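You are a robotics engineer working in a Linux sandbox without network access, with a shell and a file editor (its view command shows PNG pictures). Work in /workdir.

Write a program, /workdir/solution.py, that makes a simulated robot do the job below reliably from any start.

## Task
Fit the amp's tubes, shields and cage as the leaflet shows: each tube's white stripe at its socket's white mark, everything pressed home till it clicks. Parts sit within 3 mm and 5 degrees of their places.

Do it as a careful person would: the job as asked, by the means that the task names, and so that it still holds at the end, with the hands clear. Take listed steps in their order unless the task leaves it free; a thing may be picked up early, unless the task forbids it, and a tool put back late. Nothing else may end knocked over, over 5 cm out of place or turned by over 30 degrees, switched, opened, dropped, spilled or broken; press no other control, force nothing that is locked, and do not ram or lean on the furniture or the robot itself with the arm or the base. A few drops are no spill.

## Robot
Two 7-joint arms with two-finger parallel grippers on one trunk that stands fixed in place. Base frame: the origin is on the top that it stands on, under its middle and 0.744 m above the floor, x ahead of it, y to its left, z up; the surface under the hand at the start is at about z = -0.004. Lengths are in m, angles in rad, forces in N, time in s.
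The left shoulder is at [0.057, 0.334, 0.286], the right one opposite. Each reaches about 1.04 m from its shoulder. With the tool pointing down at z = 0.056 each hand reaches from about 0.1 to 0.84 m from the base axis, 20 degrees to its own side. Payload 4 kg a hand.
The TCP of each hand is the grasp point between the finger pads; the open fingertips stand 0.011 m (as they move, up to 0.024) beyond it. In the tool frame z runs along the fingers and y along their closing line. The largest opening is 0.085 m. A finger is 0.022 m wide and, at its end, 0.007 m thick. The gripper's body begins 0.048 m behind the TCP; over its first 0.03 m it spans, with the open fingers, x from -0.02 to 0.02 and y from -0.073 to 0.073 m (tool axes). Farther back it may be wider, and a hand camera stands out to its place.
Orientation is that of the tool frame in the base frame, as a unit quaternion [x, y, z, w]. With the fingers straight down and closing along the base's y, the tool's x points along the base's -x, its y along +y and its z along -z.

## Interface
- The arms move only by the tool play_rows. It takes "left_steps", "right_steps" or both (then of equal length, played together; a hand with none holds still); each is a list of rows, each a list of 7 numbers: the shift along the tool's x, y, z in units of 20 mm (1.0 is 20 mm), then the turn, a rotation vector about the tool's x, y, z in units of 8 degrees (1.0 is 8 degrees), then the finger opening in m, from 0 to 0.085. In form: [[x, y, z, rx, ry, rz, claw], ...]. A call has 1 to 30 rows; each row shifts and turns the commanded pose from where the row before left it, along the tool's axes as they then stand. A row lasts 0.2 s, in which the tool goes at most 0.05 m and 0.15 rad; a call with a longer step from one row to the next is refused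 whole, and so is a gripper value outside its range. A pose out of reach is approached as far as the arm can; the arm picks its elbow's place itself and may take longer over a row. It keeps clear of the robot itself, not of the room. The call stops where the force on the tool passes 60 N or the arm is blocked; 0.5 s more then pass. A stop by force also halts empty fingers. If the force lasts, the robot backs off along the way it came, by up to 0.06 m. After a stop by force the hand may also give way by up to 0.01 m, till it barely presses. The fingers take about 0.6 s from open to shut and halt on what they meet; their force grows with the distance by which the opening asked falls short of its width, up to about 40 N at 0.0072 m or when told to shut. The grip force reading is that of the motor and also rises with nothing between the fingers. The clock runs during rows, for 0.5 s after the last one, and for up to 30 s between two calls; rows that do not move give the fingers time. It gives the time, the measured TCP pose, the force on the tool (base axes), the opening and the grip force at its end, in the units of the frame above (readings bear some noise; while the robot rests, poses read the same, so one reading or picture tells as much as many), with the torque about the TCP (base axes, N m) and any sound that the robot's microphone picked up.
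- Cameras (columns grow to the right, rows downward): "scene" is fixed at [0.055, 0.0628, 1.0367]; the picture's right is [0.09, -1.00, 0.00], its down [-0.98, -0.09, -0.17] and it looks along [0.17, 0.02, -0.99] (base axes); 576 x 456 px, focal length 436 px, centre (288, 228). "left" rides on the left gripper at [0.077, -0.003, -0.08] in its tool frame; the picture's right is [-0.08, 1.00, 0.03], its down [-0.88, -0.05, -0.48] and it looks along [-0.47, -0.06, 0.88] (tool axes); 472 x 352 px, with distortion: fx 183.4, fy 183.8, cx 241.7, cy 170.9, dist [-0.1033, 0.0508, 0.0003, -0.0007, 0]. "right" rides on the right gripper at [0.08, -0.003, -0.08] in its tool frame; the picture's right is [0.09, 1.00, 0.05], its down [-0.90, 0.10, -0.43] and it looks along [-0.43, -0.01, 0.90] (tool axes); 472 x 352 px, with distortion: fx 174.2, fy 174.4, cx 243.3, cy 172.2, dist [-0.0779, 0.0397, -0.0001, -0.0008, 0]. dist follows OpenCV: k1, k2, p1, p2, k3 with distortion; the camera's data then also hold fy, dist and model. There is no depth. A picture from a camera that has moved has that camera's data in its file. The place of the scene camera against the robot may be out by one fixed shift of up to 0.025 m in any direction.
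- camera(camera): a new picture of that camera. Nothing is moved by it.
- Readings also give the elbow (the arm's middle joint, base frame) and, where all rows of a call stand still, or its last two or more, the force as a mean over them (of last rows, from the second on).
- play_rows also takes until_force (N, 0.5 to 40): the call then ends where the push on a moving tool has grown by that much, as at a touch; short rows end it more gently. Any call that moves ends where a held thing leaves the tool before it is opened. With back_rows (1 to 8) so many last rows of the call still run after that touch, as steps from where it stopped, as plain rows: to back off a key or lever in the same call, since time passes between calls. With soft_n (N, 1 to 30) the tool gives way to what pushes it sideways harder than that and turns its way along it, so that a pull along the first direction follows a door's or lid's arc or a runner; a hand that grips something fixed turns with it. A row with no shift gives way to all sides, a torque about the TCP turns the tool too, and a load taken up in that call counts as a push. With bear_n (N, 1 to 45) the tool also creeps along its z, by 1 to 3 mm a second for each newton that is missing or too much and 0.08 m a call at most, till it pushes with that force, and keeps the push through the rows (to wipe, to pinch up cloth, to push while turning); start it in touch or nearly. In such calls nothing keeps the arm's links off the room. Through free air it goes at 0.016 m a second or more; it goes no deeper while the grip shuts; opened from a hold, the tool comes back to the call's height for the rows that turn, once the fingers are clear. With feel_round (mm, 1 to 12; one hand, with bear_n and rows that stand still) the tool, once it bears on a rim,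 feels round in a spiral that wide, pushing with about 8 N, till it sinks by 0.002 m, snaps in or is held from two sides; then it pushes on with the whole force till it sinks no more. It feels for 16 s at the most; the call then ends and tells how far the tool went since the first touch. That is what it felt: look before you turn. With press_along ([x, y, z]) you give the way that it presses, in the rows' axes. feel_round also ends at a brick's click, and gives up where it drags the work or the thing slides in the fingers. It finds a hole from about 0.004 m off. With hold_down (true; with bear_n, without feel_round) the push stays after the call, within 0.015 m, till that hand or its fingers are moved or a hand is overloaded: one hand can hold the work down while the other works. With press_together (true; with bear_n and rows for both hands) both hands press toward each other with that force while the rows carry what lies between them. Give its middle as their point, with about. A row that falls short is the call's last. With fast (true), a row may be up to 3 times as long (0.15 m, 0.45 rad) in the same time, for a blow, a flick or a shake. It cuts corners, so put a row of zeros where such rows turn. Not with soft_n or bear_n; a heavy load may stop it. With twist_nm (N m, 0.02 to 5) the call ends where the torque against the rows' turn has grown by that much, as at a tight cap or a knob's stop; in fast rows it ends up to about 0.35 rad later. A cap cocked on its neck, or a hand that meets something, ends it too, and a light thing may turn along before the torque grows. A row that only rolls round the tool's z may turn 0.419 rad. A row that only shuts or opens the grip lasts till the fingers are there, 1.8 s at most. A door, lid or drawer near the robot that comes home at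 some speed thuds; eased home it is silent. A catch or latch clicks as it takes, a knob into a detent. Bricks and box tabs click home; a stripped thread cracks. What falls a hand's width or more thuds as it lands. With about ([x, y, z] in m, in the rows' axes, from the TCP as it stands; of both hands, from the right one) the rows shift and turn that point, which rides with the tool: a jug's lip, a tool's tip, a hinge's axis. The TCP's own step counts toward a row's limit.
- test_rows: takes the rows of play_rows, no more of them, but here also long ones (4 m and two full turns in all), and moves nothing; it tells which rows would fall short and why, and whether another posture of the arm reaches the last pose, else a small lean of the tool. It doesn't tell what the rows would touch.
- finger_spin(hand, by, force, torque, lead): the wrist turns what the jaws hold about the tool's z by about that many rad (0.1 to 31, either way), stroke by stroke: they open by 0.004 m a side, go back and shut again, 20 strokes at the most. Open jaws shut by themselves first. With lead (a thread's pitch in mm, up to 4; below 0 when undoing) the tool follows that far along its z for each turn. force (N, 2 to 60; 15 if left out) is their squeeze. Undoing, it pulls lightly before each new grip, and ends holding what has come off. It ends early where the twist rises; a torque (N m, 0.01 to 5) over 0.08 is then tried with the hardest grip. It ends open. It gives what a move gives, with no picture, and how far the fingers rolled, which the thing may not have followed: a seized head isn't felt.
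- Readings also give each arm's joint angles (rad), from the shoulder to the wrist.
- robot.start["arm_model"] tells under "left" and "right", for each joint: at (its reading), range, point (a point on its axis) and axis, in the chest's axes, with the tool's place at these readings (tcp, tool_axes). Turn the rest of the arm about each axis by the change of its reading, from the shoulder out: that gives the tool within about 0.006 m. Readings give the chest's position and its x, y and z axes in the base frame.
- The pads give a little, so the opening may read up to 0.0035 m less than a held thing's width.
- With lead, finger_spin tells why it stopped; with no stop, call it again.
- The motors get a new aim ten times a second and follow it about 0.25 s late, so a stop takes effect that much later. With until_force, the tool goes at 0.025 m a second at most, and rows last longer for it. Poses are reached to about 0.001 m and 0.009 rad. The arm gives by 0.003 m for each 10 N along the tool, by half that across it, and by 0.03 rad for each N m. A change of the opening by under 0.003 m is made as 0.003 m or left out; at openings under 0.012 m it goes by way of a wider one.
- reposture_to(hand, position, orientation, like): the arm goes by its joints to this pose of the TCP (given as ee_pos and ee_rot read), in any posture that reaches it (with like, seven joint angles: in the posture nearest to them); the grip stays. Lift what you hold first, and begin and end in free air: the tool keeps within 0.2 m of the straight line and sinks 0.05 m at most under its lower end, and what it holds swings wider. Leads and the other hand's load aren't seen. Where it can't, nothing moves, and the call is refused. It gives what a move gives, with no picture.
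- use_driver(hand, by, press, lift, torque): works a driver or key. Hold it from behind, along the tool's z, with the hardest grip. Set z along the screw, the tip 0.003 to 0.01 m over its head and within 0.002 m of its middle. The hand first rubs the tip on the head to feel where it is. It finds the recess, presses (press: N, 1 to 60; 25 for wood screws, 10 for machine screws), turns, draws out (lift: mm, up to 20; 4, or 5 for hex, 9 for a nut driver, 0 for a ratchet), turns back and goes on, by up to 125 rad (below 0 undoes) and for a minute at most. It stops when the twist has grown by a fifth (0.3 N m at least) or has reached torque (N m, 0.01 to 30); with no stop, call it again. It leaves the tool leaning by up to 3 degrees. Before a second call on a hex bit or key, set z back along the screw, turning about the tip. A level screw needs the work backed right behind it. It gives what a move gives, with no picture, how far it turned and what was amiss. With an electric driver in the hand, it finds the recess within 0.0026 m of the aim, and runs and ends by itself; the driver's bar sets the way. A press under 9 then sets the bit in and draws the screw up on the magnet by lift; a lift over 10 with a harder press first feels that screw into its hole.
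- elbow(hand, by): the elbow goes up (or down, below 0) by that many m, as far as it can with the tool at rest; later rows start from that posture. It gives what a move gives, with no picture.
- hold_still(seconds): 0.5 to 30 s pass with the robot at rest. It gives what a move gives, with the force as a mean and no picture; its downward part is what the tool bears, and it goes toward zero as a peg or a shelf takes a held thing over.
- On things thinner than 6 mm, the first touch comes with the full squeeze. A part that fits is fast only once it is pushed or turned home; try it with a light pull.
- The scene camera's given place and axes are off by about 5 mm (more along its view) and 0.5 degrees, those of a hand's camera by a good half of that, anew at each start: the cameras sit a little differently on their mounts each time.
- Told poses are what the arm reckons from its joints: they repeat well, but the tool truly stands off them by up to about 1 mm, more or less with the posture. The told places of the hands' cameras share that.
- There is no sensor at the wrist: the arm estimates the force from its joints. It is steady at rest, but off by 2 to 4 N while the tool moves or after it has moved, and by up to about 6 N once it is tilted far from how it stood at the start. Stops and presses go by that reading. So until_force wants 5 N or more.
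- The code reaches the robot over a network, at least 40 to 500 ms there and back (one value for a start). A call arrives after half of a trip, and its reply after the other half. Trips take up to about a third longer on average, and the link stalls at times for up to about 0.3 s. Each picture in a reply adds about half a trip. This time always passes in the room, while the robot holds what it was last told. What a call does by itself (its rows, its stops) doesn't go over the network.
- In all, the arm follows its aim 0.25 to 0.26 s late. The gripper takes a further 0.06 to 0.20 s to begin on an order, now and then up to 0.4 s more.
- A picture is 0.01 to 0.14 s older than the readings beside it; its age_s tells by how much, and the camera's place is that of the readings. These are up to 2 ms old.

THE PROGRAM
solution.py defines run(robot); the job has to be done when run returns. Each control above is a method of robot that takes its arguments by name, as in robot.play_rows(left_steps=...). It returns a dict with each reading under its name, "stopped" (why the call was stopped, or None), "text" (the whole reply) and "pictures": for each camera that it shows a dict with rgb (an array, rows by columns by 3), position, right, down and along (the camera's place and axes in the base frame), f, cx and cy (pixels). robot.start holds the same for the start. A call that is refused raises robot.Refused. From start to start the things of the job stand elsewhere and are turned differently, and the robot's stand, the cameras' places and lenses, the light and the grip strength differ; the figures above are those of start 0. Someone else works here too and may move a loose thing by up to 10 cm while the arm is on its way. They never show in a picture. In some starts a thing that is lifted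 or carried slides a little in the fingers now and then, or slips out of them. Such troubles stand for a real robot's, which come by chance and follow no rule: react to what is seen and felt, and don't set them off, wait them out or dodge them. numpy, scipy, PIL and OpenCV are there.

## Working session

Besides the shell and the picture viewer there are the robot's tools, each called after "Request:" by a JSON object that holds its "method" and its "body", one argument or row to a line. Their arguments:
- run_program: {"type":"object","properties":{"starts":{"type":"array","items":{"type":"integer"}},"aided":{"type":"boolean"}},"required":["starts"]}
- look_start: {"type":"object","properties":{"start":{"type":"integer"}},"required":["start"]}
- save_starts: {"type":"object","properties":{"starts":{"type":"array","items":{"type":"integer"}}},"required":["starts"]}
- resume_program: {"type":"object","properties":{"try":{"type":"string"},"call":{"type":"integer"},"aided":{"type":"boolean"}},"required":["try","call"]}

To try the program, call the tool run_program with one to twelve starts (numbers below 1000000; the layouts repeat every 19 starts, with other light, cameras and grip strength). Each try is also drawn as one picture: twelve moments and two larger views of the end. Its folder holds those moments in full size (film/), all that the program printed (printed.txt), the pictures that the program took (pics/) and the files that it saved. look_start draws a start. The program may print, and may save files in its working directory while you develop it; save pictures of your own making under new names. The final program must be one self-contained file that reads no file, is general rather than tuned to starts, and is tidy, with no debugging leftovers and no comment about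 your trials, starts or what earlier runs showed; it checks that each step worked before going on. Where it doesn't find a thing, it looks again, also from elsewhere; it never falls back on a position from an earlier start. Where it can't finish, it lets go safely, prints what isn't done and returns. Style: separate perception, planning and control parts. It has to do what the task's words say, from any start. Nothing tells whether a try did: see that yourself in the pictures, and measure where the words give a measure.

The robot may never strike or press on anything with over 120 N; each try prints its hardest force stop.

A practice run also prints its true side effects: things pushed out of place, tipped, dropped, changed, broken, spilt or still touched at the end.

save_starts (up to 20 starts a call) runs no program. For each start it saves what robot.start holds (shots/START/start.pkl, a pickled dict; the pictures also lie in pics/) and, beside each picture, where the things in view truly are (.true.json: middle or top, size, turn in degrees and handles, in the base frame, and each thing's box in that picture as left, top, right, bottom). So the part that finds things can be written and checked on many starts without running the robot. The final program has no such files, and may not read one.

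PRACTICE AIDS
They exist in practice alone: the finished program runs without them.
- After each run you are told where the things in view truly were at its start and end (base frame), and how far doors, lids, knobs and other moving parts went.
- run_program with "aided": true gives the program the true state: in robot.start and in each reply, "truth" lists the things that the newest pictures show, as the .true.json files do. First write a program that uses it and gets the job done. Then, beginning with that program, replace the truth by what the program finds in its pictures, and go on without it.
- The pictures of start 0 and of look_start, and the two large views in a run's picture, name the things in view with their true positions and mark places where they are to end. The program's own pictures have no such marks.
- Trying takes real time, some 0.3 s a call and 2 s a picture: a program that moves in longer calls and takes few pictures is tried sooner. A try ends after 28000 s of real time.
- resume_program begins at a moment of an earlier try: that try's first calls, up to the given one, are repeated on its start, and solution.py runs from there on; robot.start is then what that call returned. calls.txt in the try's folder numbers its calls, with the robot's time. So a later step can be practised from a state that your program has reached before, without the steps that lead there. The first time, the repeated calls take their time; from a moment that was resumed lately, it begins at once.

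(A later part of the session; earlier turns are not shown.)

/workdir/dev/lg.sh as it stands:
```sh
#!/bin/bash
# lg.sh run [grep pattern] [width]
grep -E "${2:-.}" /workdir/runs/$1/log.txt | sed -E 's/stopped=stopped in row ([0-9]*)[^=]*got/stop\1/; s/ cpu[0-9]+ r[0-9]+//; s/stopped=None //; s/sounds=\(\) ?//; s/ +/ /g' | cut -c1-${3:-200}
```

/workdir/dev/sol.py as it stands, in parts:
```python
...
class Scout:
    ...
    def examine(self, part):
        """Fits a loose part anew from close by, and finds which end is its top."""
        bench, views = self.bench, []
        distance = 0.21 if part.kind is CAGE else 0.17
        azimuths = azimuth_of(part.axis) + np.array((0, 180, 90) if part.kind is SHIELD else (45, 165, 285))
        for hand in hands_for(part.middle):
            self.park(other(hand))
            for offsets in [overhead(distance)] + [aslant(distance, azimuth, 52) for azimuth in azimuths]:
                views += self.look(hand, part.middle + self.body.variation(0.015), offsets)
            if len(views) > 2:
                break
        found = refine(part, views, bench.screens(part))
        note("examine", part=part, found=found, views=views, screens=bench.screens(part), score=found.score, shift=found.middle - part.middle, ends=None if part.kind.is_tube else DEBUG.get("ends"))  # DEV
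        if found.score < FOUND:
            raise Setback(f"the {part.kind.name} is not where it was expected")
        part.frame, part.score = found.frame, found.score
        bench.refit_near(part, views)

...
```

Request:
{"method": "run_program", "body": {
  "starts": [0,4,5,7,9,12],
  "aided": true
}}

```text
start 0: the program ran to its end; ended at 2084 s after 1148 calls; force stops 0; side effects: none; picture: runs/020_start0/film.png
truly, at the start (base frame, m): preamp tube middle [0.184, 0.22, 0.01], turned -36.0 degrees; preamp tube middle [0.474, 0.296, 0.01], turned 171.0 degrees; power tube middle [0.377, 0.22, 0.011], turned -109.0 degrees; rectifier tube middle [0.305, 0.272, 0.052], turned 63.0 degrees; tube shield middle [0.223, -0.033, 0.014], turned 39.0 degrees; tube shield middle [0.166, -0.234, 0.014], turned -9.0 degrees; tube cage middle [0.417, -0.272, 0.021], turned 110.0 degrees; black tone knob middle [0.437, 0.385, 0.004], turned -61.0 degrees; amp chassis middle [0.394, 0.014, 0.057], turned -90.0 degrees; tube holder middle [0.332, 0.278, 0.007], turned -78.0 degrees; gold volume knob middle [0.343, 0.424, 0.004], turned -95.0 degrees; leaflet middle [0.619, 0.025, 0.126], turned -90.0 degrees; black tone knob middle [0.288, 0.412, 0.004], turned -110.0 degrees; soapbar pickup middle [0.376, 0.541, 0.011], turned 41.0 degrees; soapbar pickup middle [0.307, 0.501, 0.011], turned 13.0 degrees
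truly, at the end (base frame, m): preamp tube middle [0.368, 0.056, 0.09], turned -91.0 degrees; power tube middle [0.368, -0.019, 0.099], turned -91.0 degrees; rectifier tube middle [0.368, -0.076, 0.102], turned -90.0 degrees; tube shield middle [0.368, 0.116, 0.092], turned -60.0 degrees; tube shield middle [0.368, 0.056, 0.092], turned -90.0 degrees; tube cage middle [0.379, 0.21, 0.046], turned 7.0 degrees; gold volume knob middle [0.343, 0.424, 0.004], turned -95.0 degrees; black tone knob middle [0.437, 0.385, 0.004], turned -61.0 degrees; black tone knob middle [0.288, 0.412, 0.004], turned -110.0 degrees; soapbar pickup middle [0.307, 0.501, 0.011], turned 13.0 degrees; soapbar pickup middle [0.376, 0.541, 0.011], turned 41.0 degrees; tube holder middle [0.332, 0.278, 0.007], turned -78.0 degrees; gold volume knob middle [0.194, 0.417, 0.004], turned -122.0 degrees; soapbar pickup middle [0.176, 0.515, 0.011], turned -21.0 degrees; patch plug middle [0.254, -0.618, 0.003], turned -84.0 degrees
Setback: the preamp tube has slid in the fingers.
Setback: the preamp tube has slid in the fingers.
Setback: the preamp tube has slid in the fingers.
Setback: the shield does not go onto its seat.
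Setback: the cage has slid in the fingers.
Setback: the cage does not go onto its seat.
Setback: the cage has slid in the fingers.
Setback: the cage does not go onto its seat.
Setback: the cage has slid in the fingers.
Setback: the cage has slid in the fingers.
Not fitted: cage

start 4: the program ran to its end; ended at 1361 s after 711 calls; force stops 0; side effects: none; picture: runs/020_start4/film.png
truly, at the start (base frame, m): preamp tube middle [0.222, 0.274, 0.012], turned -112.0 degrees; preamp tube middle [0.534, 0.214, 0.012], turned 101.0 degrees; power tube middle [0.425, 0.164, 0.013], turned 68.0 degrees; rectifier tube middle [0.289, 0.221, 0.056], turned -160.0 degrees; tube shield middle [0.104, -0.105, 0.016], turned -74.0 degrees; tube shield middle [0.112, -0.221, 0.016], turned 95.0 degrees; tube cage middle [0.336, -0.278, 0.024], turned 51.0 degrees; leaflet middle [0.554, -0.071, 0.129], turned -95.0 degrees; amp chassis middle [0.348, -0.033, 0.061], turned -95.0 degrees; tube holder middle [0.319, 0.219, 0.008], turned -94.0 degrees; gold volume knob middle [0.402, 0.286, 0.005], turned -63.0 degrees; black tone knob middle [0.347, 0.364, 0.005], turned -92.0 degrees; black tone knob middle [0.476, 0.333, 0.005], turned -123.0 degrees
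truly, at the end (base frame, m): preamp tube middle [0.325, 0.014, 0.096], turned -96.0 degrees; preamp tube middle [0.331, 0.076, 0.096], turned -97.0 degrees; power tube middle [0.317, -0.065, 0.105], turned -94.0 degrees; rectifier tube middle [0.306, 0.214, 0.056], turned 112.0 degrees; tube shield middle [0.104, -0.105, 0.016], turned -74.0 degrees; tube shield middle [0.112, -0.221, 0.016], turned 95.0 degrees; tube cage middle [0.336, -0.278, 0.024], turned 51.0 degrees; soapbar pickup middle [0.362, 0.46, 0.012], turned 4.0 degrees; soapbar pickup middle [0.451, 0.422, 0.012], turned -13.0 degrees; black tone knob middle [0.347, 0.364, 0.005], turned -92.0 degrees; gold volume knob middle [0.296, 0.393, 0.005], turned -104.0 degrees; gold volume knob middle [0.402, 0.286, 0.005], turned -63.0 degrees; black tone knob middle [0.476, 0.333, 0.005], turned -123.0 degrees; soapbar pickup middle [0.232, 0.463, 0.012], turned -18.0 degrees; tube holder middle [0.337, 0.217, 0.008], turned -84.0 degrees
Setback: the preamp tube has slid in the fingers.
Setback: the preamp tube has slid in the fingers.
Setback: the preamp tube has slid in the fingers.
Setback: the rectifier has slid in the fingers.
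Setback: the rectifier has slid in the fingers.
Setback: the rectifier has slid in the fingers.
Setback: the rectifier has slid in the fingers.
Setback: the rectifier has slid in the fingers.
Setback: the rectifier has slid in the fingers.
Not fitted: rectifier, shield, shield, cage

start 5: the program ran to its end; ended at 2033 s after 1222 calls; force stops 0; side effects: none; picture: runs/020_start5/film.png
truly, at the start (base frame, m): preamp tube middle [0.166, 0.316, 0.008], turned -167.0 degrees; preamp tube middle [0.425, 0.369, 0.008], turned 91.0 degrees; power tube middle [0.395, 0.288, 0.048], turned 27.0 degrees; rectifier tube middle [0.314, 0.249, 0.009], turned -103.0 degrees; tube shield middle [0.183, -0.004, 0.012], turned -162.0 degrees; tube shield middle [0.257, -0.221, 0.012], turned -85.0 degrees; tube cage middle [0.409, -0.272, 0.02], turned -64.0 degrees; amp chassis middle [0.36, 0.007, 0.057], turned -92.0 degrees; leaflet middle [0.594, 0.017, 0.123], turned -94.0 degrees; tube holder middle [0.365, 0.293, 0.004], turned -100.0 degrees; black tone knob middle [0.408, 0.412, 0.001], turned -106.0 degrees; gold volume knob middle [0.344, 0.41, 0.001], turned -86.0 degrees; soapbar pickup middle [0.483, 0.473, 0.007], turned -31.0 degrees; black tone knob middle [0.301, 0.379, 0.001], turned -72.0 degrees; soapbar pickup middle [0.354, 0.518, 0.007], turned 8.0 degrees
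truly, at the end (base frame, m): preamp tube middle [0.334, 0.052, 0.092], turned -92.0 degrees; preamp tube middle [0.336, 0.115, 0.092], turned -93.0 degrees; power tube middle [0.332, -0.027, 0.101], turned -90.0 degrees; rectifier tube middle [0.33, -0.086, 0.104], turned -90.0 degrees; tube shield middle [0.336, 0.115, 0.094], turned -62.0 degrees; tube shield middle [0.334, 0.052, 0.094], turned 14.0 degrees; tube cage middle [0.331, -0.057, 0.108], turned 89.0 degrees; black tone knob middle [0.408, 0.412, 0.001], turned -106.0 degrees; gold volume knob middle [0.344, 0.41, 0.001], turned -86.0 degrees; black tone knob middle [0.301, 0.379, 0.001], turned -72.0 degrees; tube holder middle [0.361, 0.311, 0.004], turned -99.0 degrees; soapbar pickup middle [0.354, 0.518, 0.007], turned 8.0 degrees; soapbar pickup middle [0.483, 0.473, 0.007], turned -31.0 degrees; soapbar pickup middle [0.254, 0.498, 0.007], turned 12.0 degrees
Setback: the power tube has slid in the fingers.
Setback: the power tube has slid in the fingers.
Setback: the power tube has slid in the fingers.
Setback: the power tube has slid in the fingers.
Setback: the power tube has slid in the fingers.
Setback: the shield is not where it was expected.
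Setback: the cage does not go onto its seat.
Setback: the cage has slid in the fingers.
Setback: the cage does not go onto its seat.
Setback: the cage has slid in the fingers.
Setback: the cage does not go onto its seat.
All parts have clicked home.

start 7: the program ran to its end; ended at 1332 s after 758 calls; force stops 0; side effects: none; picture: runs/020_start7/film.png
truly, at the start (base frame, m): preamp tube middle [0.232, 0.269, 0.006], turned -106.0 degrees; preamp tube middle [0.466, 0.296, 0.006], turned -100.0 degrees; power tube middle [0.307, 0.197, 0.048], turned -11.0 degrees; rectifier tube middle [0.365, 0.304, 0.007], turned 104.0 degrees; tube shield middle [0.144, -0.082, 0.01], turned 34.0 degrees; tube shield middle [0.109, -0.218, 0.01], turned 175.0 degrees; tube cage middle [0.335, -0.296, 0.018], turned 42.0 degrees; black tone knob middle [0.475, 0.359, -0.001], turned -130.0 degrees; gold volume knob middle [0.364, 0.356, -0.001], turned -93.0 degrees; soapbar pickup middle [0.447, 0.422, 0.004], turned -44.0 degrees; tube holder middle [0.277, 0.201, 0.002], turned -97.0 degrees; black tone knob middle [0.288, 0.339, -0.001], turned -122.0 degrees; soapbar pickup middle [0.34, 0.434, 0.004], turned -5.0 degrees; amp chassis middle [0.349, -0.024, 0.057], turned -93.0 degrees; leaflet middle [0.6, -0.039, 0.13], turned -93.0 degrees; gold volume knob middle [0.259, 0.389, -0.001], turned -139.0 degrees
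truly, at the end (base frame, m): preamp tube middle [0.324, 0.024, 0.093], turned -92.0 degrees; preamp tube middle [0.328, 0.089, 0.093], turned -96.0 degrees; power tube middle [0.319, -0.059, 0.103], turned -93.0 degrees; rectifier tube middle [0.369, 0.19, 0.051], turned -113.0 degrees; tube shield middle [0.144, -0.082, 0.01], turned 34.0 degrees; tube shield middle [0.109, -0.218, 0.01], turned 175.0 degrees; tube cage middle [0.335, -0.296, 0.018], turned 42.0 degrees; soapbar pickup middle [0.34, 0.434, 0.004], turned -5.0 degrees; soapbar pickup middle [0.447, 0.422, 0.004], turned -44.0 degrees; gold volume knob middle [0.364, 0.356, -0.001], turned -93.0 degrees; black tone knob middle [0.475, 0.359, -0.001], turned -130.0 degrees; black tone knob middle [0.288, 0.339, -0.001], turned -122.0 degrees; gold volume knob middle [0.259, 0.389, -0.001], turned -139.0 degrees; soapbar pickup middle [0.24, 0.449, 0.004], turned -54.0 degrees; tube holder middle [0.277, 0.201, 0.002], turned -97.0 degrees
Setback: the preamp tube has slid in the fingers.
Setback: the preamp tube has slid in the fingers.
Setback: the preamp tube has slid in the fingers.
Setback: the preamp tube has slid in the fingers.
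Setback: the power tube has slid in the fingers.
Setback: the power tube has slid in the fingers.
Setback: the sockets are not where they were.
Setback: the rectifier has slid in the fingers.
Setback: the rectifier has slid in the fingers.
Setback: the rectifier has slid in the fingers.
Setback: the rectifier has slid in the fingers.
Setback: the rectifier has slid in the fingers.
Not fitted: rectifier, shield, shield, cage

start 9: the program ran to its end; ended at 2437 s after 1255 calls; force stops 0; side effects: none; picture: runs/020_start9/film.png
truly, at the start (base frame, m): preamp tube middle [0.244, 0.244, 0.012], turned -5.0 degrees; preamp tube middle [0.488, 0.264, 0.012], turned -128.0 degrees; power tube middle [0.388, 0.293, 0.013], turned 66.0 degrees; rectifier tube middle [0.304, 0.194, 0.014], turned 116.0 degrees; tube shield middle [0.16, -0.181, 0.017], turned -105.0 degrees; tube shield middle [0.275, -0.209, 0.017], turned 98.0 degrees; tube cage middle [0.407, -0.286, 0.024], turned 164.0 degrees; tube holder middle [0.383, 0.241, 0.009], turned -103.0 degrees; amp chassis middle [0.37, 0.003, 0.062], turned -96.0 degrees; black tone knob middle [0.492, 0.322, 0.005], turned -117.0 degrees; gold volume knob middle [0.413, 0.368, 0.005], turned -105.0 degrees; leaflet middle [0.617, -0.014, 0.126], turned -96.0 degrees; black tone knob middle [0.349, 0.398, 0.005], turned -106.0 degrees; soapbar pickup middle [0.509, 0.445, 0.012], turned -4.0 degrees; soapbar pickup middle [0.41, 0.467, 0.012], turned 2.0 degrees; soapbar pickup middle [0.324, 0.482, 0.012], turned -2.0 degrees
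truly, at the end (base frame, m): preamp tube middle [0.347, 0.051, 0.097], turned -95.0 degrees; preamp tube middle [0.354, 0.113, 0.097], turned -99.0 degrees; power tube middle [0.316, 0.323, 0.014], turned -109.0 degrees; rectifier tube middle [0.304, 0.194, 0.014], turned 116.0 degrees; tube shield middle [0.16, -0.181, 0.017], turned -105.0 degrees; tube shield middle [0.275, -0.209, 0.017], turned 98.0 degrees; tube cage middle [0.407, -0.286, 0.024], turned 164.0 degrees; black tone knob middle [0.349, 0.398, 0.005], turned -106.0 degrees; soapbar pickup middle [0.41, 0.467, 0.012], turned 2.0 degrees; gold volume knob middle [0.413, 0.368, 0.005], turned -105.0 degrees; soapbar pickup middle [0.324, 0.482, 0.012], turned -2.0 degrees; soapbar pickup middle [0.509, 0.445, 0.012], turned -4.0 degrees; black tone knob middle [0.492, 0.322, 0.005], turned -117.0 degrees; tube holder middle [0.383, 0.241, 0.009], turned -103.0 degrees; gold volume knob middle [0.222, 0.432, 0.005], turned -74.0 degrees
Setback: the preamp tube has slid in the fingers.
Setback: the preamp tube has slid in the fingers.
Setback: the preamp tube has slid in the fingers.
Setback: the preamp tube has slid in the fingers.
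Setback: no power tube is in sight.
Setback: no power tube is in sight.
Setback: no power tube is in sight.
Setback: no power tube is in sight.
Setback: no power tube is in sight.
Setback: no power tube is in sight.
Not fitted: power tube, rectifier, shield, shield, cage

start 12: the program ran to its end; ended at 1425 s after 826 calls; force stops 0; side effects: none; picture: runs/020_start12/film.png
truly, at the start (base frame, m): preamp tube middle [0.165, 0.245, 0.008], turned -139.0 degrees; preamp tube middle [0.388, 0.311, 0.008], turned -108.0 degrees; power tube middle [0.328, 0.274, 0.048], turned -8.0 degrees; rectifier tube middle [0.274, 0.355, 0.01], turned -43.0 degrees; tube shield middle [0.094, -0.102, 0.012], turned 132.0 degrees; tube shield middle [0.185, -0.181, 0.012], turned -143.0 degrees; tube cage middle [0.379, -0.181, 0.02], turned 1.0 degrees; gold volume knob middle [0.348, 0.397, 0.002], turned -56.0 degrees; black tone knob middle [0.376, 0.454, 0.002], turned -75.0 degrees; tube holder middle [0.299, 0.277, 0.004], turned -98.0 degrees; amp chassis middle [0.342, 0.047, 0.057], turned -85.0 degrees; black tone knob middle [0.23, 0.412, 0.002], turned -78.0 degrees; leaflet middle [0.579, -0.015, 0.128], turned -88.0 degrees; soapbar pickup middle [0.34, 0.538, 0.007], turned 23.0 degrees; soapbar pickup middle [0.261, 0.51, 0.007], turned -6.0 degrees; gold volume knob middle [0.134, 0.457, 0.002], turned -93.0 degrees
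truly, at the end (base frame, m): preamp tube middle [0.307, 0.149, 0.091], turned -85.0 degrees; preamp tube middle [0.312, 0.088, 0.091], turned -84.0 degrees; power tube middle [0.318, 0.01, 0.1], turned -86.0 degrees; rectifier tube middle [0.365, 0.246, 0.051], turned 89.0 degrees; tube shield middle [0.094, -0.102, 0.012], turned 132.0 degrees; tube shield middle [0.185, -0.181, 0.012], turned -143.0 degrees; tube cage middle [0.379, -0.181, 0.02], turned 1.0 degrees; gold volume knob middle [0.348, 0.397, 0.002], turned -56.0 degrees; black tone knob middle [0.376, 0.454, 0.002], turned -75.0 degrees; soapbar pickup middle [0.34, 0.538, 0.007], turned 23.0 degrees; soapbar pickup middle [0.261, 0.51, 0.007], turned -6.0 degrees; black tone knob middle [0.23, 0.412, 0.002], turned -78.0 degrees; tube holder middle [0.281, 0.272, 0.004], turned -107.0 degrees
Setback: the preamp tube has slid in the fingers.
Setback: the preamp tube has slid in the fingers.
Setback: the power tube has slid in the fingers.
Setback: the power tube has slid in the fingers.
Setback: the power tube has slid in the fingers.
Setback: the power tube has slid in the fingers.
Setback: the power tube has slid in the fingers.
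Setback: the sockets are not where they were.
Setback: the rectifier has slid in the fingers.
Setback: the rectifier has slid in the fingers.
Setback: the sockets are not where they were.
Setback: the rectifier has slid in the fingers.
Setback: the rectifier has slid in the fingers.
Not fitted: rectifier, shield, shield, cage
```

```bash
cd /workdir; for s in 0 4; do echo == $s; dev/lg.sh 020_start$s 'hold|inspect|lower|pressed|setback|hover' 400 | sed 's/TRUTH.*//; s/ at=\[.*//; s/ c[0-9]* t[0-9]*//; s/ tube//; s/ev=([^)]*)//' | cut -c1-170; done
```

```text
== 0
16 inspect preamp hand=left score=0.5624 foot=[ 0.0019 -0.0016 0.0625] axis=[-0.0271 0.0307 -0.9992] stripe=4.555  depths=(-0.0006813 0.001766)
17 hold preamp hand=left slid=0.002384 
18 setback text=the preamp has slid in the fingers
20 inspect preamp hand=left score=0.6326 foot=[ 0.0017 -0.0009 0.0629] axis=[-0.0191 0.0187 -0.9996] stripe=3.161  depths=(0.002891 0.001198)
21 hold preamp hand=left slid=-0.001648 
22 setback text=the preamp has slid in the fingers
24 inspect preamp hand=left score=0.6238 foot=[ 0.0017 -0.0005 0.0612] axis=[-0.0253 0.0134 -0.9996] stripe=3.115  depths=(0.003179 0.002523)
25 hold preamp hand=left slid=-0.0007202 
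28 hold preamp hand=left slid=0.0007308 
29 hover preamp hand=left offset=[ 0.0009 0.0003 -0. ] expect=[0.3674 0.1158 0.1498] 
30 hold preamp hand=left slid=0.000629 
32 lower spot=[0. 0. 0.] height=0.002326 force=[ 0.2 -1.1 -3.4] click=True off=[-0.0002 -0.0003 0.0023]
33 pressed steps=0 click=True force=[ 0.2 -1.1 -3.4] over=0.004826
46 inspect preamp hand=right score=0.5228 foot=[ 0.0007 -0.0007 0.0642] axis=[-0.0009 0.0099 -1. ] stripe=4.572  depths=(0.0002004 0.001427)
47 hold preamp hand=right slid=-0.001871 
48 setback text=the preamp has slid in the fingers
50 inspect preamp hand=right score=0.5258 foot=[ 0.0006 -0.0007 0.0642] axis=[ 0.0036 0.0147 -0.9999] stripe=3.133  depths=(0.0007228 -0.002241)
51 hold preamp hand=right slid=-0.0003992 
52 hold preamp hand=right slid=-0.0004853 
53 hover preamp hand=right offset=[-0.0005 -0.0001 0. ] expect=[0.368 0.0559 0.1497] 
54 hold preamp hand=right slid=-0.0001413 
55 lower spot=[0. 0. 0.] height=0.0009261 force=[-1. 0.5 -1.1] click=False off=[0.0001 0.0007 0.0009]
57 pressed steps=2 click=True force=[-1. -2.1 2.9] over=0.002226
70 inspect power hand=right score=0.5932 foot=[-0. 0. 0.0812] axis=[ 0.0031 0.0001 -1. ] stripe=4.415  depths=(0.0004277 0.0007055)
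71 hold power hand=right slid=6.707e-05 
72 hold power hand=right slid=6.529e-05 
73 hover power hand=right offset=[-0.0001 -0.0001 0. ] expect=[ 0.3679 -0.0198 0.1585] 
74 hold power hand=right slid=0.0001732 
75 lower spot=[0. 0. 0.] height=0.0006134 force=[-0.2 -1.6 -0.5] click=False off=[-0.0004 0.0002 0.0006]
77 pressed steps=3 click=True force=[-0.8 -2.6 9.6] over=0.001913
86 inspect rectifier hand=left score=0.6288 foot=[-0.0003 0.0007 0.088 ] axis=[-0.0055 -0.01 -0.9999] stripe=5.593  depths=(0.002556 0.002252)
87 hold rectifier hand=left slid=-0.000317 
88 hold rectifier hand=left slid=-0.0007291 
89 hover rectifier hand=left offset=[ 0.0007 -0.0003 0. ] expect=[ 0.3684 -0.0766 0.1613] 
90 hold rectifier hand=left slid=-0.0006647 
91 lower spot=[0. 0. 0.] height=0.001621 force=[-0.6 0.3 5.5] click=False off=[-0.0001 0.0004 0.0016]
93 pressed steps=2 click=True force=[-1.9 3.2 12. ] over=0.002921
108 inspect shield hand=left score=0.6127 foot=[-0.0009 0. 0.0683] axis=[ 0.026 0.0004 -0.9997] stripe=3.142  depths=(0.002144 0.002099)
109 hold shield hand=left slid=-4.442e-05 
111 hold shield hand=left slid=-0.0009235 
112 hold shield hand=left slid=0.0001644 
114 lower spot=[0. 0. 0.] height=0.0007937 force=[ 0.9 -0.9 -1.6] click=True off=[0.0005 0.0002 0.0008]
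115 pressed steps=0 click=True force=[ 0.9 -0.9 -1.6] over=0.003294
128 inspect shield hand=left score=0.6692 foot=[ 0.0006 -0.0001 0.0687] axis=[-0.015 0.0038 -0.9999] stripe=3.142  depths=(-0.0004988 -0.0006184)
129 hold shield hand=left slid=-0.0001195 
130 hold shield hand=left slid=0.0003315 
131 hold shield hand=left slid=-0.0001031 
132 lower spot=[0. 0. 0.] height=0.009977 force=[-0.7 1.2 -0.2] click=False off=[-0.0004 -0.0006 0.01 ]
133 hold shield hand=left slid=-0.0005527 
134 hold shield hand=left slid=6.703e-06 
135 lower spot=[0.0018 0. 0. ] height=0.01008 force=[-0.5 1.1 0. ] click=False off=[0.0001 0.0001 0.0101]
136 hold shield hand=left slid=0.0001889 
137 hold shield hand=left slid=-0.0006698 
138 lower spot=[0.0009 0.0016 0. ] height=0.009877 force=[-0.1 0.2 -0.1] click=False off=[0.0001 0.0004 0.0099]
139 hold shield hand=left slid=-3.948e-05 
140 hold shield hand=left slid=-0.0002092 
141 lower spot=[-0.0009 0.0016 0. ] height=0.01008 force=[ 0.5 0.9 -0.1] click=False off=[ 0.0003 -0.0006 0.0101]
142 hold shield hand=left slid=-0.0001607 
143 hold shield hand=left slid=-0.000483 
144 lower spot=[-0.0018 0. 0. ] height=0.009777 force=[ 0.3 -0.1 0.2] click=False off=[0.0001 0.0004 0.0098]
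145 hold shield hand=left slid=-0.0001891 
146 hold shield hand=left slid=-0.0001685 
147 lower spot=[-0.0009 -0.0016 0. ] height=0.009977 force=[ 0.7 -0.5 1. ] click=False off=[-0. 0.0003 0.01 ]
148 hold shield hand=left slid=-0.0004857 
149 hold shield hand=left slid=-0.0004625 
150 lower spot=[ 0.0009 -0.0016 0. ] height=0.009877 force=[0.2 0. 1.6] click=False off=[-0.0006 -0.0001 0.0099]
151 hold shield hand=left slid=-0.0001546 
152 setback text=the shield does not go onto its seat
154 inspect shield hand=left score=0.5895 foot=[0.0003 0. 0.0668] axis=[-0.0161 -0.0042 -0.9999] stripe=3.142  depths=(0.001746 0.002195)
155 hold shield hand=left slid=0.0004485 
156 hold shield hand=left slid=-0.0004743 
157 hold shield hand=left slid=-0.000247 
158 lower spot=[0. 0. 0.] height=0.001616 force=[0.4 0. 0.8] click=False off=[ 0.0002 -0. 0.0016]
160 pressed steps=4 click=True force=[-0.7 1.3 14.7] over=0.003016
179 inspect cage hand=left score=0.6174 foot=[-0. -0.0008 0.0905] axis=[-0.0041 0.0089 -1. ] stripe=3.142  depths=(0.003105 0.003233)
180 hold cage hand=left slid=0.0001288 
181 hold cage hand=left slid=-0.0001295 
182 hold cage hand=left slid=-5.68e-05 
183 lower spot=[0. 0. 0.] height=0.005116 force=[0. 0.6 0.7] click=False off=[ 0.0007 -0.0003 0.0051]
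184 hold cage hand=left slid=0.0003641 
185 hold cage hand=left slid=-5.794e-05 
186 lower spot=[0.0018 0. 0. ] height=0.008416 force=[-0.8 0.5 0.8] click=False off=[ 0.0004 -0.0001 0.0084]
187 hold cage hand=left slid=-0.0008119 
188 hold cage hand=left slid=-3.706e-06 
189 lower spot=[0.0009 0.0016 0. ] height=0.007916 force=[-1.1 -1. -1.8] click=False off=[-0.0002 -0.0001 0.0079]
190 hold cage hand=left slid=-0.000118 
191 hold cage hand=left slid=-0.0002783 
192 lower spot=[-0.0009 0.0016 0. ] height=0.005416 force=[ 0.3 -2.8 1.6] click=False off=[ 0.0007 -0.0006 0.0054]
193 hold cage hand=left slid=0.0002983 
194 hold cage hand=left slid=0.0001799 
195 lower spot=[-0.0018 0. 0. ] height=0.005516 force=[ 1.1 -1.5 0.3] click=False off=[0.0012 0. 0.0055]
196 hold cage hand=left slid=0.001548 
197 setback text=the cage has slid in the fingers
200 inspect cage hand=left score=0.6129 foot=[-0.0003 -0.0002 0.091 ] axis=[ 0.0019 -0.0002 -1. ] stripe=3.142  depths=(0.002383 0.002579)
201 hold cage hand=left slid=0.0001957 
202 hold cage hand=left slid=0.0005853 
203 hold cage hand=left slid=0.0003023 
204 lower spot=[0. 0. 0.] height=0.004543 force=[-0.6 1.1 1. ] click=False off=[-0.0001 -0.0004 0.0045]
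205 hold cage hand=left slid=-0.0004418 
206 hold cage hand=left slid=0.0003541 
207 lower spot=[0.0018 0. 0. ] height=0.005043 force=[-1.7 -0.4 0.7] click=False off=[-0.0006 0.0002 0.005 ]
208 hold cage hand=left slid=0.0002229 
209 hold cage hand=left slid=-6.417e-05 
210 lower spot=[0.0009 0.0016 0. ] height=0.007943 force=[-1.6 -0.4 -0.6] click=False off=[0.0006 0.0006 0.0079]
211 hold cage hand=left slid=0.0002489 
212 hold cage hand=left slid=-0.0003195 
213 lower spot=[-0.0009 0.0016 0. ] height=0.004743 force=[ 0. -1.5 1. ] click=False off=[ 0.0003 -0.0006 0.0047]
214 hold cage hand=left slid=6.197e-05 
215 hold cage hand=left slid=0.0001718 
216 lower spot=[-0.0018 0. 0. ] height=0.008343 force=[-0.1 2. -0.1] click=False off=[-0.0003 0. 0.0083]
217 hold cage hand=left slid=-8.433e-05 
218 hold cage hand=left slid=-6.934e-05 
219 lower spot=[-0.0009 -0.0016 0. ] height=0.007843 force=[-1.4 0.5 0.5] click=False off=[-0.0003 0.0001 0.0078]
220 hold cage hand=left slid=0.0001877 
221 hold cage hand=left slid=0.0003267 
222 lower spot=[ 0.0009 -0.0016 0. ] height=0.004643 force=[-2. 0.8 0.1] click=False off=[-0.0001 0.0008 0.0046]
223 hold cage hand=left slid=0.0003766 
224 setback text=the cage does not go onto its seat
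226 inspect cage hand=left score=0.5964 foot=[-0.0005 -0.0002 0.0903] axis=[ 0.0022 0.0006 -1. ] stripe=3.142  depths=(0.003494 0.002951)
227 hold cage hand=left slid=-0.0005431 
228 hold cage hand=left slid=-0.0002579 
229 hold cage hand=left slid=-0.0002606 
230 lower spot=[0. 0. 0.] height=0.005333 force=[-0.3 0.8 0.4] click=False off=[-0.0001 0.0001 0.0053]
231 hold cage hand=left slid=-0.0003131 
232 hold cage hand=left slid=-0.0005106 
233 lower spot=[0.0018 0. 0. ] height=0.008433 force=[-0.7 0.2 0.3] click=False off=[-0.0002 0.0004 0.0084]
234 hold cage hand=left slid=0.002278 
235 setback text=the cage has slid in the fingers
238 inspect cage hand=left score=0.5953 foot=[-0.0006 -0. 0.09 ] axis=[ 0.0032 -0.0003 -1. ] stripe=3.142  depths=(0.002904 0.003383)
239 hold cage hand=left slid=0.0004789 
240 hold cage hand=left slid=0.0003139 
241 hold cage hand=left slid=0.000187 
242 lower spot=[0. 0. 0.] height=0.00561 force=[-0.1 0.3 -0.8] click=False off=[-0. -0.0003 0.0056]
243 hold cage hand=left slid=0.0008796 
244 hold cage hand=left slid=0.0006571 
245 lower spot=[0.0018 0. 0. ] height=0.00551 force=[-0.9 -0.3 0.2] click=False off=[-0.0007 0. 0.0055]
246 hold cage hand=left slid=0.000478 
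247 hold cage hand=left slid=0.0005255 
248 lower spot=[0.0009 0.0016 0. ] height=0.00861 force=[-0.4 0.7 0.3] click=False off=[0.0007 0.0007 0.0086]
249 hold cage hand=left slid=-0.0005733 
250 hold cage hand=left slid=0.0005502 
251 lower spot=[-0.0009 0.0016 0. ] height=0.00591 force=[ 1.3 -2.5 -0.8] click=False off=[ 0.0008 -0.0008 0.0059]
252 hold cage hand=left slid=0.0006141 
253 hold cage hand=left slid=0.0006577 
254 lower spot=[-0.0018 0. 0. ] height=0.00871 force=[-1.5 0.2 0.6] click=False off=[-0.0003 0.0007 0.0087]
255 hold cage hand=left slid=0.0006455 
256 hold cage hand=left slid=0.0002719 
257 lower spot=[-0.0009 -0.0016 0. ] height=0.00571 force=[ 0.1 0.2 -1.9] click=False off=[0.0003 0.0007 0.0057]
258 hold cage hand=left slid=0.0005256 
259 hold cage hand=left slid=0.0004514 
260 lower spot=[ 0.0009 -0.0016 0. ] height=0.00961 force=[-0.5 -1. -1.4] click=False off=[-0.0002 0. 0.0096]
261 hold cage hand=left slid=0.0004569 
262 setback text=the cage does not go onto its seat
264 inspect cage hand=left score=0.5912 foot=[-0.0009 0.0002 0.09 ] axis=[ 0.0087 0.0007 -1. ] stripe=3.142  depths=(0.003298 0.00396)
265 hold cage hand=left slid=0.0006619 
266 hold cage hand=left slid=0.0004401 
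267 hold cage hand=left slid=0.0001799 
268 lower spot=[0. 0. 0.] height=0.005512 force=[-0.6 -1.6 -0.3] click=False off=[0.0004 0.0004 0.0055]
269 hold cage hand=left slid=0.0001276 
270 hold cage hand=left slid=0.0003506 
271 lower spot=[0.0018 0. 0. ] height=0.005312 force=[-0.9 -0.1 0.1] click=False off=[-0.0009 0.0004 0.0053]
272 hold cage hand=left slid=-0.0002771 
273 hold cage hand=left slid=0.0002745 
274 lower spot=[0.0009 0.0016 0. ] height=0.008912 force=[-0.2 2. 0. ] click=False off=[0.0011 0.0008 0.0089]
275 hold cage hand=left slid=0.002562 
276 setback text=the cage has slid in the fingers
278 inspect cage hand=left score=0.5502 foot=[-0.0009 -0.0001 0.0899] axis=[ 0.0078 0.001 -1. ] stripe=3.142  depths=(0.003481 0.00367)
279 hold cage hand=left slid=0.0001886 
280 hold cage hand=left slid=0.0003824 
281 hold cage hand=left slid=0.0001334 
282 lower spot=[0. 0. 0.] height=0.005685 force=[-1.4 -0.6 -0.7] click=False off=[0.0004 0.0002 0.0057]
283 hold cage hand=left slid=-0.0001344 
284 hold cage hand=left slid=-9.379e-05 
285 lower spot=[0.0018 0. 0. ] height=0.009085 force=[-1.1 1.7 -0.2] click=False off=[0.0001 0.0003 0.0091]
286 hold cage hand=left slid=0.0002916 
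287 hold cage hand=left slid=-0.0001903 
288 lower spot=[0.0009 0.0016 0. ] height=0.005685 force=[-0.7 -2.8 0.9] click=False off=[-0.0003 -0.0007 0.0057]
289 hold cage hand=left slid=-0.0002732 
290 hold cage hand=left slid=-0.0001693 
291 lower spot=[-0.0009 0.0016 0. ] height=0.008885 force=[-0.3 1.4 -0.6] click=False off=[0.0003 0.001 0.0089]
292 hold cage hand=left slid=-0.0002825 
293 hold cage hand=left slid=2.077e-05 
294 lower spot=[-0.0018 0. 0. ] height=0.008685 force=[-0.3 1.4 -0.1] click=False off=[-0.0007 0.0004 0.0087]
295 hold cage hand=left slid=0.002162 
296 setback text=the cage has slid in the fingers
== 4
17 inspect preamp hand=right score=0.4215 foot=[-0.0014 0.0011 0.0684] axis=[ 0.0125 -0.0141 -0.9998] stripe=4.572  depths=(0.0007639 0.007195)
18 hold preamp hand=right slid=0.006482 
19 setback text=the preamp has slid in the fingers
21 inspect preamp hand=right score=0.5419 foot=[0.0005 0.0004 0.0678] axis=[-0.0021 0.0022 -1. ] stripe=3.145  depths=(0.005414 0.005611)
22 hold preamp hand=right slid=8.994e-05 
23 hold preamp hand=right slid=-0.0002182 
24 hover preamp hand=right offset=[-0.0005 -0. 0. ] expect=[0.3306 0.0765 0.1559] 
25 hold preamp hand=right slid=0.001357 
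27 lower spot=[0. 0. 0.] height=0.002489 force=[ 3.7 1. -0.4] click=True off=[0.0008 0.0004 0.0025]
28 pressed steps=0 click=True force=[ 3.7 1. -0.4] over=0.004989
52 inspect preamp hand=right score=0.5231 foot=[ 0.0001 -0.0004 0.0581] axis=[ 0.0741 0.0064 -0.9972] stripe=4.579  depths=(0.002264 0.0008437)
53 hold preamp hand=right slid=0.002014 
54 setback text=the preamp has slid in the fingers
56 inspect preamp hand=right score=0.4549 foot=[-0.0002 -0.0005 0.0606] axis=[ 0.0496 0.0062 -0.9987] stripe=3.151  depths=(0.0009264 0.002326)
57 hold preamp hand=right slid=0.001449 
60 hold preamp hand=right slid=0.004003 
61 setback text=the preamp has slid in the fingers
63 inspect preamp hand=right score=0.5476 foot=[ 0.0002 -0.0002 0.0675] axis=[ 0.0519 0.0046 -0.9986] stripe=3.107  depths=(0.002803 0.002439)
64 hold preamp hand=right slid=-0.0005563 
65 hold preamp hand=right slid=-0.0008506 
66 hover preamp hand=right offset=[ 0.0001 -0.0001 0. ] expect=[0.3251 0.0147 0.1558] 
67 hold preamp hand=right slid=-0.0002071 
69 lower spot=[0. 0. 0.] height=0.0001809 force=[ 0.9 0.3 -2.7] click=True off=[-0.0003 -0.0002 0.0002]
70 pressed steps=0 click=True force=[ 0.9 0.3 -2.7] over=0.002681
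90 inspect power hand=right score=0.4241 foot=[-0.0009 -0. 0.0849] axis=[ 0.0059 0.005 -1. ] stripe=4.539  depths=(0.0004533 0.0007871)
91 hold power hand=right slid=-0.0003497 
92 hold power hand=right slid=-0.0005224 
93 hover power hand=right offset=[ 0.0001 -0.0003 0. ] expect=[ 0.3176 -0.0649 0.165 ] 
94 hold power hand=right slid=0.001421 
96 lower spot=[0. 0. 0.] height=9.357e-05 force=[ 3.2 -0.4 -3.3] click=True off=[ 0.0008 -0.0003 0.0001]
97 pressed steps=0 click=True force=[ 3.2 -0.4 -3.3] over=0.002594
106 inspect rectifier hand=left score=0.4297 foot=[-0.0031 0.0002 0.0928] axis=[ 0.0428 0.0086 -0.999 ] stripe=5.135  depths=(0.007971 0.00195)
107 hold rectifier hand=left slid=-0.005466 
108 setback text=the rectifier has slid in the fingers
110 inspect rectifier hand=left score=0.5549 foot=[-0.0031 -0.0003 0.0955] axis=[ 0.0327 0.008 -0.9994] stripe=3.171  depths=(0.0004739 0.002248)
111 hold rectifier hand=left slid=0.004713 
112 setback text=the rectifier has slid in the fingers
114 inspect rectifier hand=left score=0.4487 foot=[-0.0028 0. 0.0952] axis=[ 0.0344 -0.0003 -0.9994] stripe=3.104  depths=(0.0005657 0.0003344)
115 hold rectifier hand=left slid=-0.0001898 
116 hold rectifier hand=left slid=-0.0007374 
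117 hover rectifier hand=left offset=[-0.0003 -0.0003 0. ] expect=[ 0.3117 -0.1238 0.1687] 
118 hold rectifier hand=left slid=-0.003738 
119 setback text=the rectifier has slid in the fingers
121 inspect rectifier hand=left score=0.499 foot=[-0.0024 0.0005 0.0995] axis=[ 0.0142 -0.0143 -0.9998] stripe=3.213  depths=(-0.001791 -0.0004094)
122 hold rectifier hand=left slid=0.002453 
123 setback text=the rectifier has slid in the fingers
125 inspect rectifier hand=left score=0.3004 foot=[-0.0025 -0.0001 0.098 ] axis=[ 0.0281 -0.0128 -0.9995] stripe=3.123  depths=(0.00155 -0.00283)
126 hold rectifier hand=left slid=-0.004352 
127 setback text=the rectifier has slid in the fingers
129 inspect rectifier hand=left score=0.5077 foot=[-0.0058 0.0004 0.1032] axis=[ 0.0609 -0.0058 -0.9981] stripe=3.116  depths=(0.0003853 -0.002597)
130 hold rectifier hand=left slid=-0.002865 
131 setback text=the rectifier has slid in the fingers
```

```bash
cd /workdir && for s in 0 4 5 7 9 12; do echo == $s; dev/lg.sh 020_start$s 'shove|touch|examine|grasp|reach.*stop' 400 | sed 's/TRUTH.*//; s/ c[0-9]* t[0-9]*//; s/ tube//; s/ends=None//' | cut -c1-150; done | head -120
```

```text
== 0
5 examine preamp score=0.4017 shift=[-0.0002 0.0001 0.0003]  
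6 grasp preamp cost=1.037
8 reach hand=right short=0.0004427 force=[-0.5 0.9 -1.3]
12 reach hand=left short=0.0006473 force=[-0.5 -0.2 -3.6]
37 examine preamp score=0.398 shift=[-0.0011 0.0002 0.0009]  
38 grasp preamp cost=2.353
40 reach hand=left short=0.000498 force=[-0.8 -0.3 -0.7]
44 reach hand=right short=0.0009975 force=[ 0.3 0. -1.9]
61 examine power score=0.4239 shift=[0.0001 0.0004 0.0008]  
62 grasp power cost=0.5864
64 reach hand=left short=0.0005639 force=[-0.1 -0.4 0.2]
68 reach hand=right short=0.0002691 force=[-0.6 0.6 -1.4]
81 examine rectifier score=0.4158 shift=[-0. 0.0003 0.0011]  
82 grasp rectifier cost=0.1135
84 reach hand=left short=0.0002427 force=[ 0.5 -0.5 -0.2]
97 examine shield score=0.4384 shift=[0.0004 0. 0. ] ends=(0.6592788 -0.49621975) 
98 grasp shield cost=0.2086
100 reach hand=right short=0.0002711 force=[-1.1 1.5 -1.4]
104 reach hand=left short=0.0002332 force=[ 0.5 -1.1 -3.3]
119 examine shield score=0.4488 shift=[ 0.0023 -0.0002 -0.0009] ends=(0.5988574 -0.8277197) 
120 grasp shield cost=0.9639
122 reach hand=right short=0.0005608 force=[-0.4 0.5 -0.3]
126 reach hand=left short=0.0001766 force=[ 0.1 -0.4 -2.6]
164 examine cage score=0.4647 shift=[ 0.0007 -0.0004 -0.0004] ends=(0.3656218 -1.974758) 
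165 grasp cage cost=None
167 touch stop9 height=-0.0003784 force=[ 1. -0.7 0.3]
168 shove what=cage plan=[0. 0. 0.5236] force=[0.6 1.7 4.7] went=[ 0.0014 0.0008 -0.0002]
169 examine cage score=0.4034 shift=[-0.0009 0.0012 -0.0001] ends=(0.59144187 -2.0403485) 
170 grasp cage cost=0.1948
172 reach hand=right short=0.0007982 force=[ 1.9 4.1 -2.1]
176 reach hand=left short=0.0006875 force=[-1.6 -1. -3.7]
== 4
5 examine preamp score=0.4957 shift=[-0.0001 -0.0001 0.001 ]  
6 grasp preamp cost=0.7317
8 reach hand=left short=0.0007559 force=[0. 0.6 1.4]
12 reach hand=right short=0.0002931 force=[-0.1 -1.7 2.7]
32 examine preamp score=0.3546 shift=[-0.0248 0.0073 0.0007]  
33 grasp preamp cost=None
34 reach hand=left short=0.0008205 force=[0. 0.4 0.1]
36 shove what=None plan=[ 0.0179 -0.0014 0.1745] force=[-1.4 -0.8 -1.1] went=[ 0.0184 0.0019 -0.0001]
37 examine preamp score=0.5009 shift=[-0.0004 -0.0004 0.001 ]  
38 grasp preamp cost=0.7524
40 reach hand=left short=0.0007372 force=[0.3 0.8 0.8]
48 reach hand=right short=7.456e-06 force=[-0.3 -0.1 2.3]
74 examine power score=0.3568 shift=[0.0006 0.0004 0.0002]  
75 grasp power cost=3.045
77 touch stop10 height=-0.001192 force=[-1.1 0.3 2.1]
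78 shove what=power plan=[0.0297 0.0045 1.0472] force=[-1.8 -0.8 7.1] went=[ 0.0309 -0.001 -0.0009]
79 examine power score=0.3901 shift=[ 0. 0.0007 -0.0008]  
80 grasp power cost=0.6764
82 reach hand=left short=0.0003584 force=[-0.8 -0.1 0.4]
86 reach hand=right short=0.0002583 force=[ 0.4 -1.9 2.5]
101 examine rectifier score=0.5042 shift=[-0.0001 0.0003 0.0018]  
102 grasp rectifier cost=0.06687
104 reach hand=left short=0.00102 force=[0.5 0.1 0.4]
== 5
5 examine preamp score=0.5513 shift=[-0.0004 0.0011 -0. ]  
6 grasp preamp cost=1.214
8 reach hand=left short=-8.996e-06 force=[0.1 1.1 0.7]
12 reach hand=right short=0.0005025 force=[ 0.5 1.9 -1.7]
27 examine preamp score=0.4686 shift=[ 0. -0.0002 0.0008]  
28 grasp preamp cost=1.274
30 reach hand=right short=0.0006927 force=[-1.2 2.2 -3.4]
37 reach hand=left short=0.0005052 force=[-0.5 -0.1 3. ]
53 examine power score=0.2531 shift=[-0.0001 -0.0004 0.0011]  
54 grasp power cost=0.05774
56 reach hand=left short=0.000659 force=[-0.8 1. 0.6]
92 examine rectifier score=0.5402 shift=[0.0001 0.0002 0.0004]  
93 grasp rectifier cost=3.877
94 reach hand=left short=0.000585 force=[-1.2 -0.2 0.5]
96 shove what=None plan=[-0.0041 0.0175 0. ] force=[-0.3 0.5 0.1] went=[-0.0043 0.0179 -0.0002]
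97 examine rectifier score=0.527 shift=[ 0. -0. 0.0003]  
98 grasp rectifier cost=0.2248
100 reach hand=left short=-0.0001204 force=[-0.3 0.3 1.2]
104 reach hand=right short=0.0003189 force=[ 1.4 2.2 -2.3]
117 examine shield score=0.03482 shift=[-0.0001 0.004 -0.001 ] ends=(-0.39164913 0) 
121 examine shield score=0.3697 shift=[-0.0001 0.0001 -0.0004] ends=(-0.6671991 1.1608539) 
122 grasp shield cost=0.2031
124 reach hand=right short=0.0004591 force=[-1.2 0.2 -1.4]
128 reach hand=left short=0.0004321 force=[-0.6 -0.1 2.7]
144 examine shield score=0.3152 shift=[-0.0002 0.0009 -0.0021] ends=(-1.314981 0.074243315) 
145 grasp shield cost=0.7611
147 reach hand=right short=0.0001367 force=[ 0.3 -2.1 -1.1]
151 reach hand=left short=0.0009476 force=[-0.5 0.9 3.1]
168 examine cage score=0.3595 shift=[-0.0002 0.0003 -0.0005] ends=(-2.1438143 0.6458314) 
169 grasp cage cost=None
171 touch stop9 height=-0.0004764 force=[-0.3 -0.5 0.1]
172 shove what=cage plan=[-0.0451 -0.0217 0. ] force=[1.6 3.3 5.2] went=[-0.0428 -0.0206 0. ]
173 examine cage score=0.4302 shift=[ 0.0032 -0.0007 -0.0002] ends=(0.52221584 -2.2314014) 
174 grasp cage cost=0.6332
176 reach hand=right short=0.0008467 force=[ 0.7 1.8 -1.9]
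180 reach hand=left short=0.0004948 force=[-1.5 1.5 2.5]
== 7
5 examine preamp score=0.4156 shift=[-0.0004 -0.0005 0.0018]  
6 grasp preamp cost=0.1879
8 reach hand=left short=0.0004797 force=[ 0.7 -0.7 0.4]
12 reach hand=right short=0.0002393 force=[-1.1 -5.6 2.3]
32 examine preamp score=0.3981 shift=[-0. -0.0011 0.0019]  
33 grasp preamp cost=0.7294
35 reach hand=left short=0.0007756 force=[ 0.7 -0.3 1.3]
41 reach hand=right short=0.0005241 force=[-2.6 -3.1 3.3]
69 examine power score=0.283 shift=[-0.0001 0.0005 0.0013]  
70 grasp power cost=0.05751
72 reach hand=left short=0.0008468 force=[ 1. -0.8 0.9]
94 examine rectifier score=0.4457 shift=[0.002 0.0012 0.0015]  
95 grasp rectifier cost=0.2238
97 reach hand=left short=0.0005545 force=[1.4 0.6 1.5]
101 reach hand=right short=9.631e-05 force=[-4. -4.7 2.8]
== 9
6 examine preamp score=0.382 shift=[ 0.0004 -0.0003 0.0004]  
7 grasp preamp cost=None
9 touch stop10 height=-0.0005798 force=[-0.6 0.8 3.4]
10 shove what=preamp plan=[ 0.0273 -0.0125 0. ] force=[-4.3 0.4 8.1] went=[ 0.0256 -0.0128 -0.0002]
11 examine preamp score=0.3565 shift=[0.0003 0. 0.0004]  
12 grasp preamp cost=0.7059
14 reach hand=left short=0.0003379 force=[-0.2 -0.3 2.4]
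18 reach hand=right short=0.0004966 force=[0.2 0. 0.9]
33 examine preamp score=0.327 shift=[-0.0006 0.0001 0.0001]  
34 grasp preamp cost=None
```

```bash
cd /workdir && grep -E '^(13[0-5]|15[6-9]|160|18[1-6]) ' runs/020_start0/log.txt | cut -c1-330; head -5 runs/020_start0/calls.txt; grep -E '^ *(66[0-9]|67[0-5])\b' runs/020_start0/calls.txt | cut -c1-250
```

```text
130 c663 t1355 cpu45 r893 hold shield hand=left slid=0.0003315 TRUTH [([0.368, 0.116, 0.092], -60.0, 0), ([0.368, 0.057, 0.191], 30.0, 0)]
131 c666 t1360 cpu45 r897 hold shield hand=left slid=-0.0001031 TRUTH [([0.368, 0.116, 0.092], -60.0, 0), ([0.367, 0.056, 0.111], 30.0, 0)]
132 c667 t1363 cpu45 r898 lower  spot=[0. 0. 0.] height=0.009977 force=[-0.7  1.2 -0.2] click=False off=[-0.0004 -0.0006  0.01  ]
133 c669 t1364 cpu45 r900 hold shield hand=left slid=-0.0005527 TRUTH [([0.368, 0.116, 0.092], -60.0, 0), ([0.367, 0.057, 0.113], 30.0, 0)]
134 c672 t1366 cpu45 r901 hold shield hand=left slid=6.703e-06 TRUTH [([0.368, 0.116, 0.092], -60.0, 0), ([0.369, 0.057, 0.111], 30.0, 0)]
135 c673 t1368 cpu45 r903 lower  spot=[0.0018 0.     0.    ] height=0.01008 force=[-0.5  1.1  0. ] click=False off=[0.0001 0.0001 0.0101]
156 c732 t1438 cpu47 r968 hold shield hand=left slid=-0.0004743 TRUTH [([0.368, 0.116, 0.092], -60.0, 0), ([0.368, 0.057, 0.189], -90.0, 0)]
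157 c735 t1444 cpu47 r973 hold shield hand=left slid=-0.000247 TRUTH [([0.368, 0.116, 0.092], -60.0, 0), ([0.367, 0.057, 0.109], -90.0, 0)]
158 c736 t1446 cpu47 r975 lower  spot=[0. 0. 0.] height=0.001616 force=[0.4 0.  0.8] click=False off=[ 0.0002 -0.      0.0016]
159 c740 t1450 cpu47 r979 event  call=play_rows heard=snap stopped=None L=(0.3686 0.0569 0.1222) R=(0.3796 -0.4004 0.3602)
160 c740 t1450 cpu47 r979 pressed  steps=4 click=True force=[-0.7  1.3 14.7] over=0.003016
181 c827 t1638 cpu50 r1084 hold cage hand=left slid=-0.0001295 TRUTH [([0.368, -0.048, 0.223], -90.0, 0)]
182 c830 t1646 cpu50 r1088 hold cage hand=left slid=-5.68e-05 TRUTH [([0.37, -0.048, 0.119], -90.0, 0)]
183 c831 t1648 cpu50 r1090 lower  spot=[0. 0. 0.] height=0.005116 force=[0.  0.6 0.7] click=False off=[ 0.0007 -0.0003  0.0051]
184 c833 t1649 cpu50 r1091 hold cage hand=left slid=0.0003641 TRUTH [([0.368, -0.048, 0.121], -90.0, 0)]
185 c836 t1651 cpu50 r1093 hold cage hand=left slid=-5.794e-05 TRUTH [([0.37, -0.048, 0.12], -90.0, 0)]
186 c837 t1653 cpu50 r1094 lower  spot=[0.0018 0.     0.    ] height=0.008416 force=[-0.8  0.5  0.8] click=False off=[ 0.0004 -0.0001  0.0084]
1 2.4 s reposture_to
2 5.1 s reposture_to
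3 12.7 s reposture_to
4 12.9 s camera
5 15.3 s reposture_to
660 1350.0 s reposture_to
661 1353.1 s reposture_to
662 1354.6 s reposture_to
663 1354.8 s camera
664 1355.8 s play_rows
665 1360.5 s play_rows
666 1360.7 s camera
667 1362.6 s play_rows
668 1363.5 s play_rows
669 1363.7 s camera
670 1364.8 s play_rows
671 1365.7 s play_rows
672 1365.9 s camera
673 1367.8 s play_rows
674 1368.7 s play_rows
675 1368.9 s camera
```

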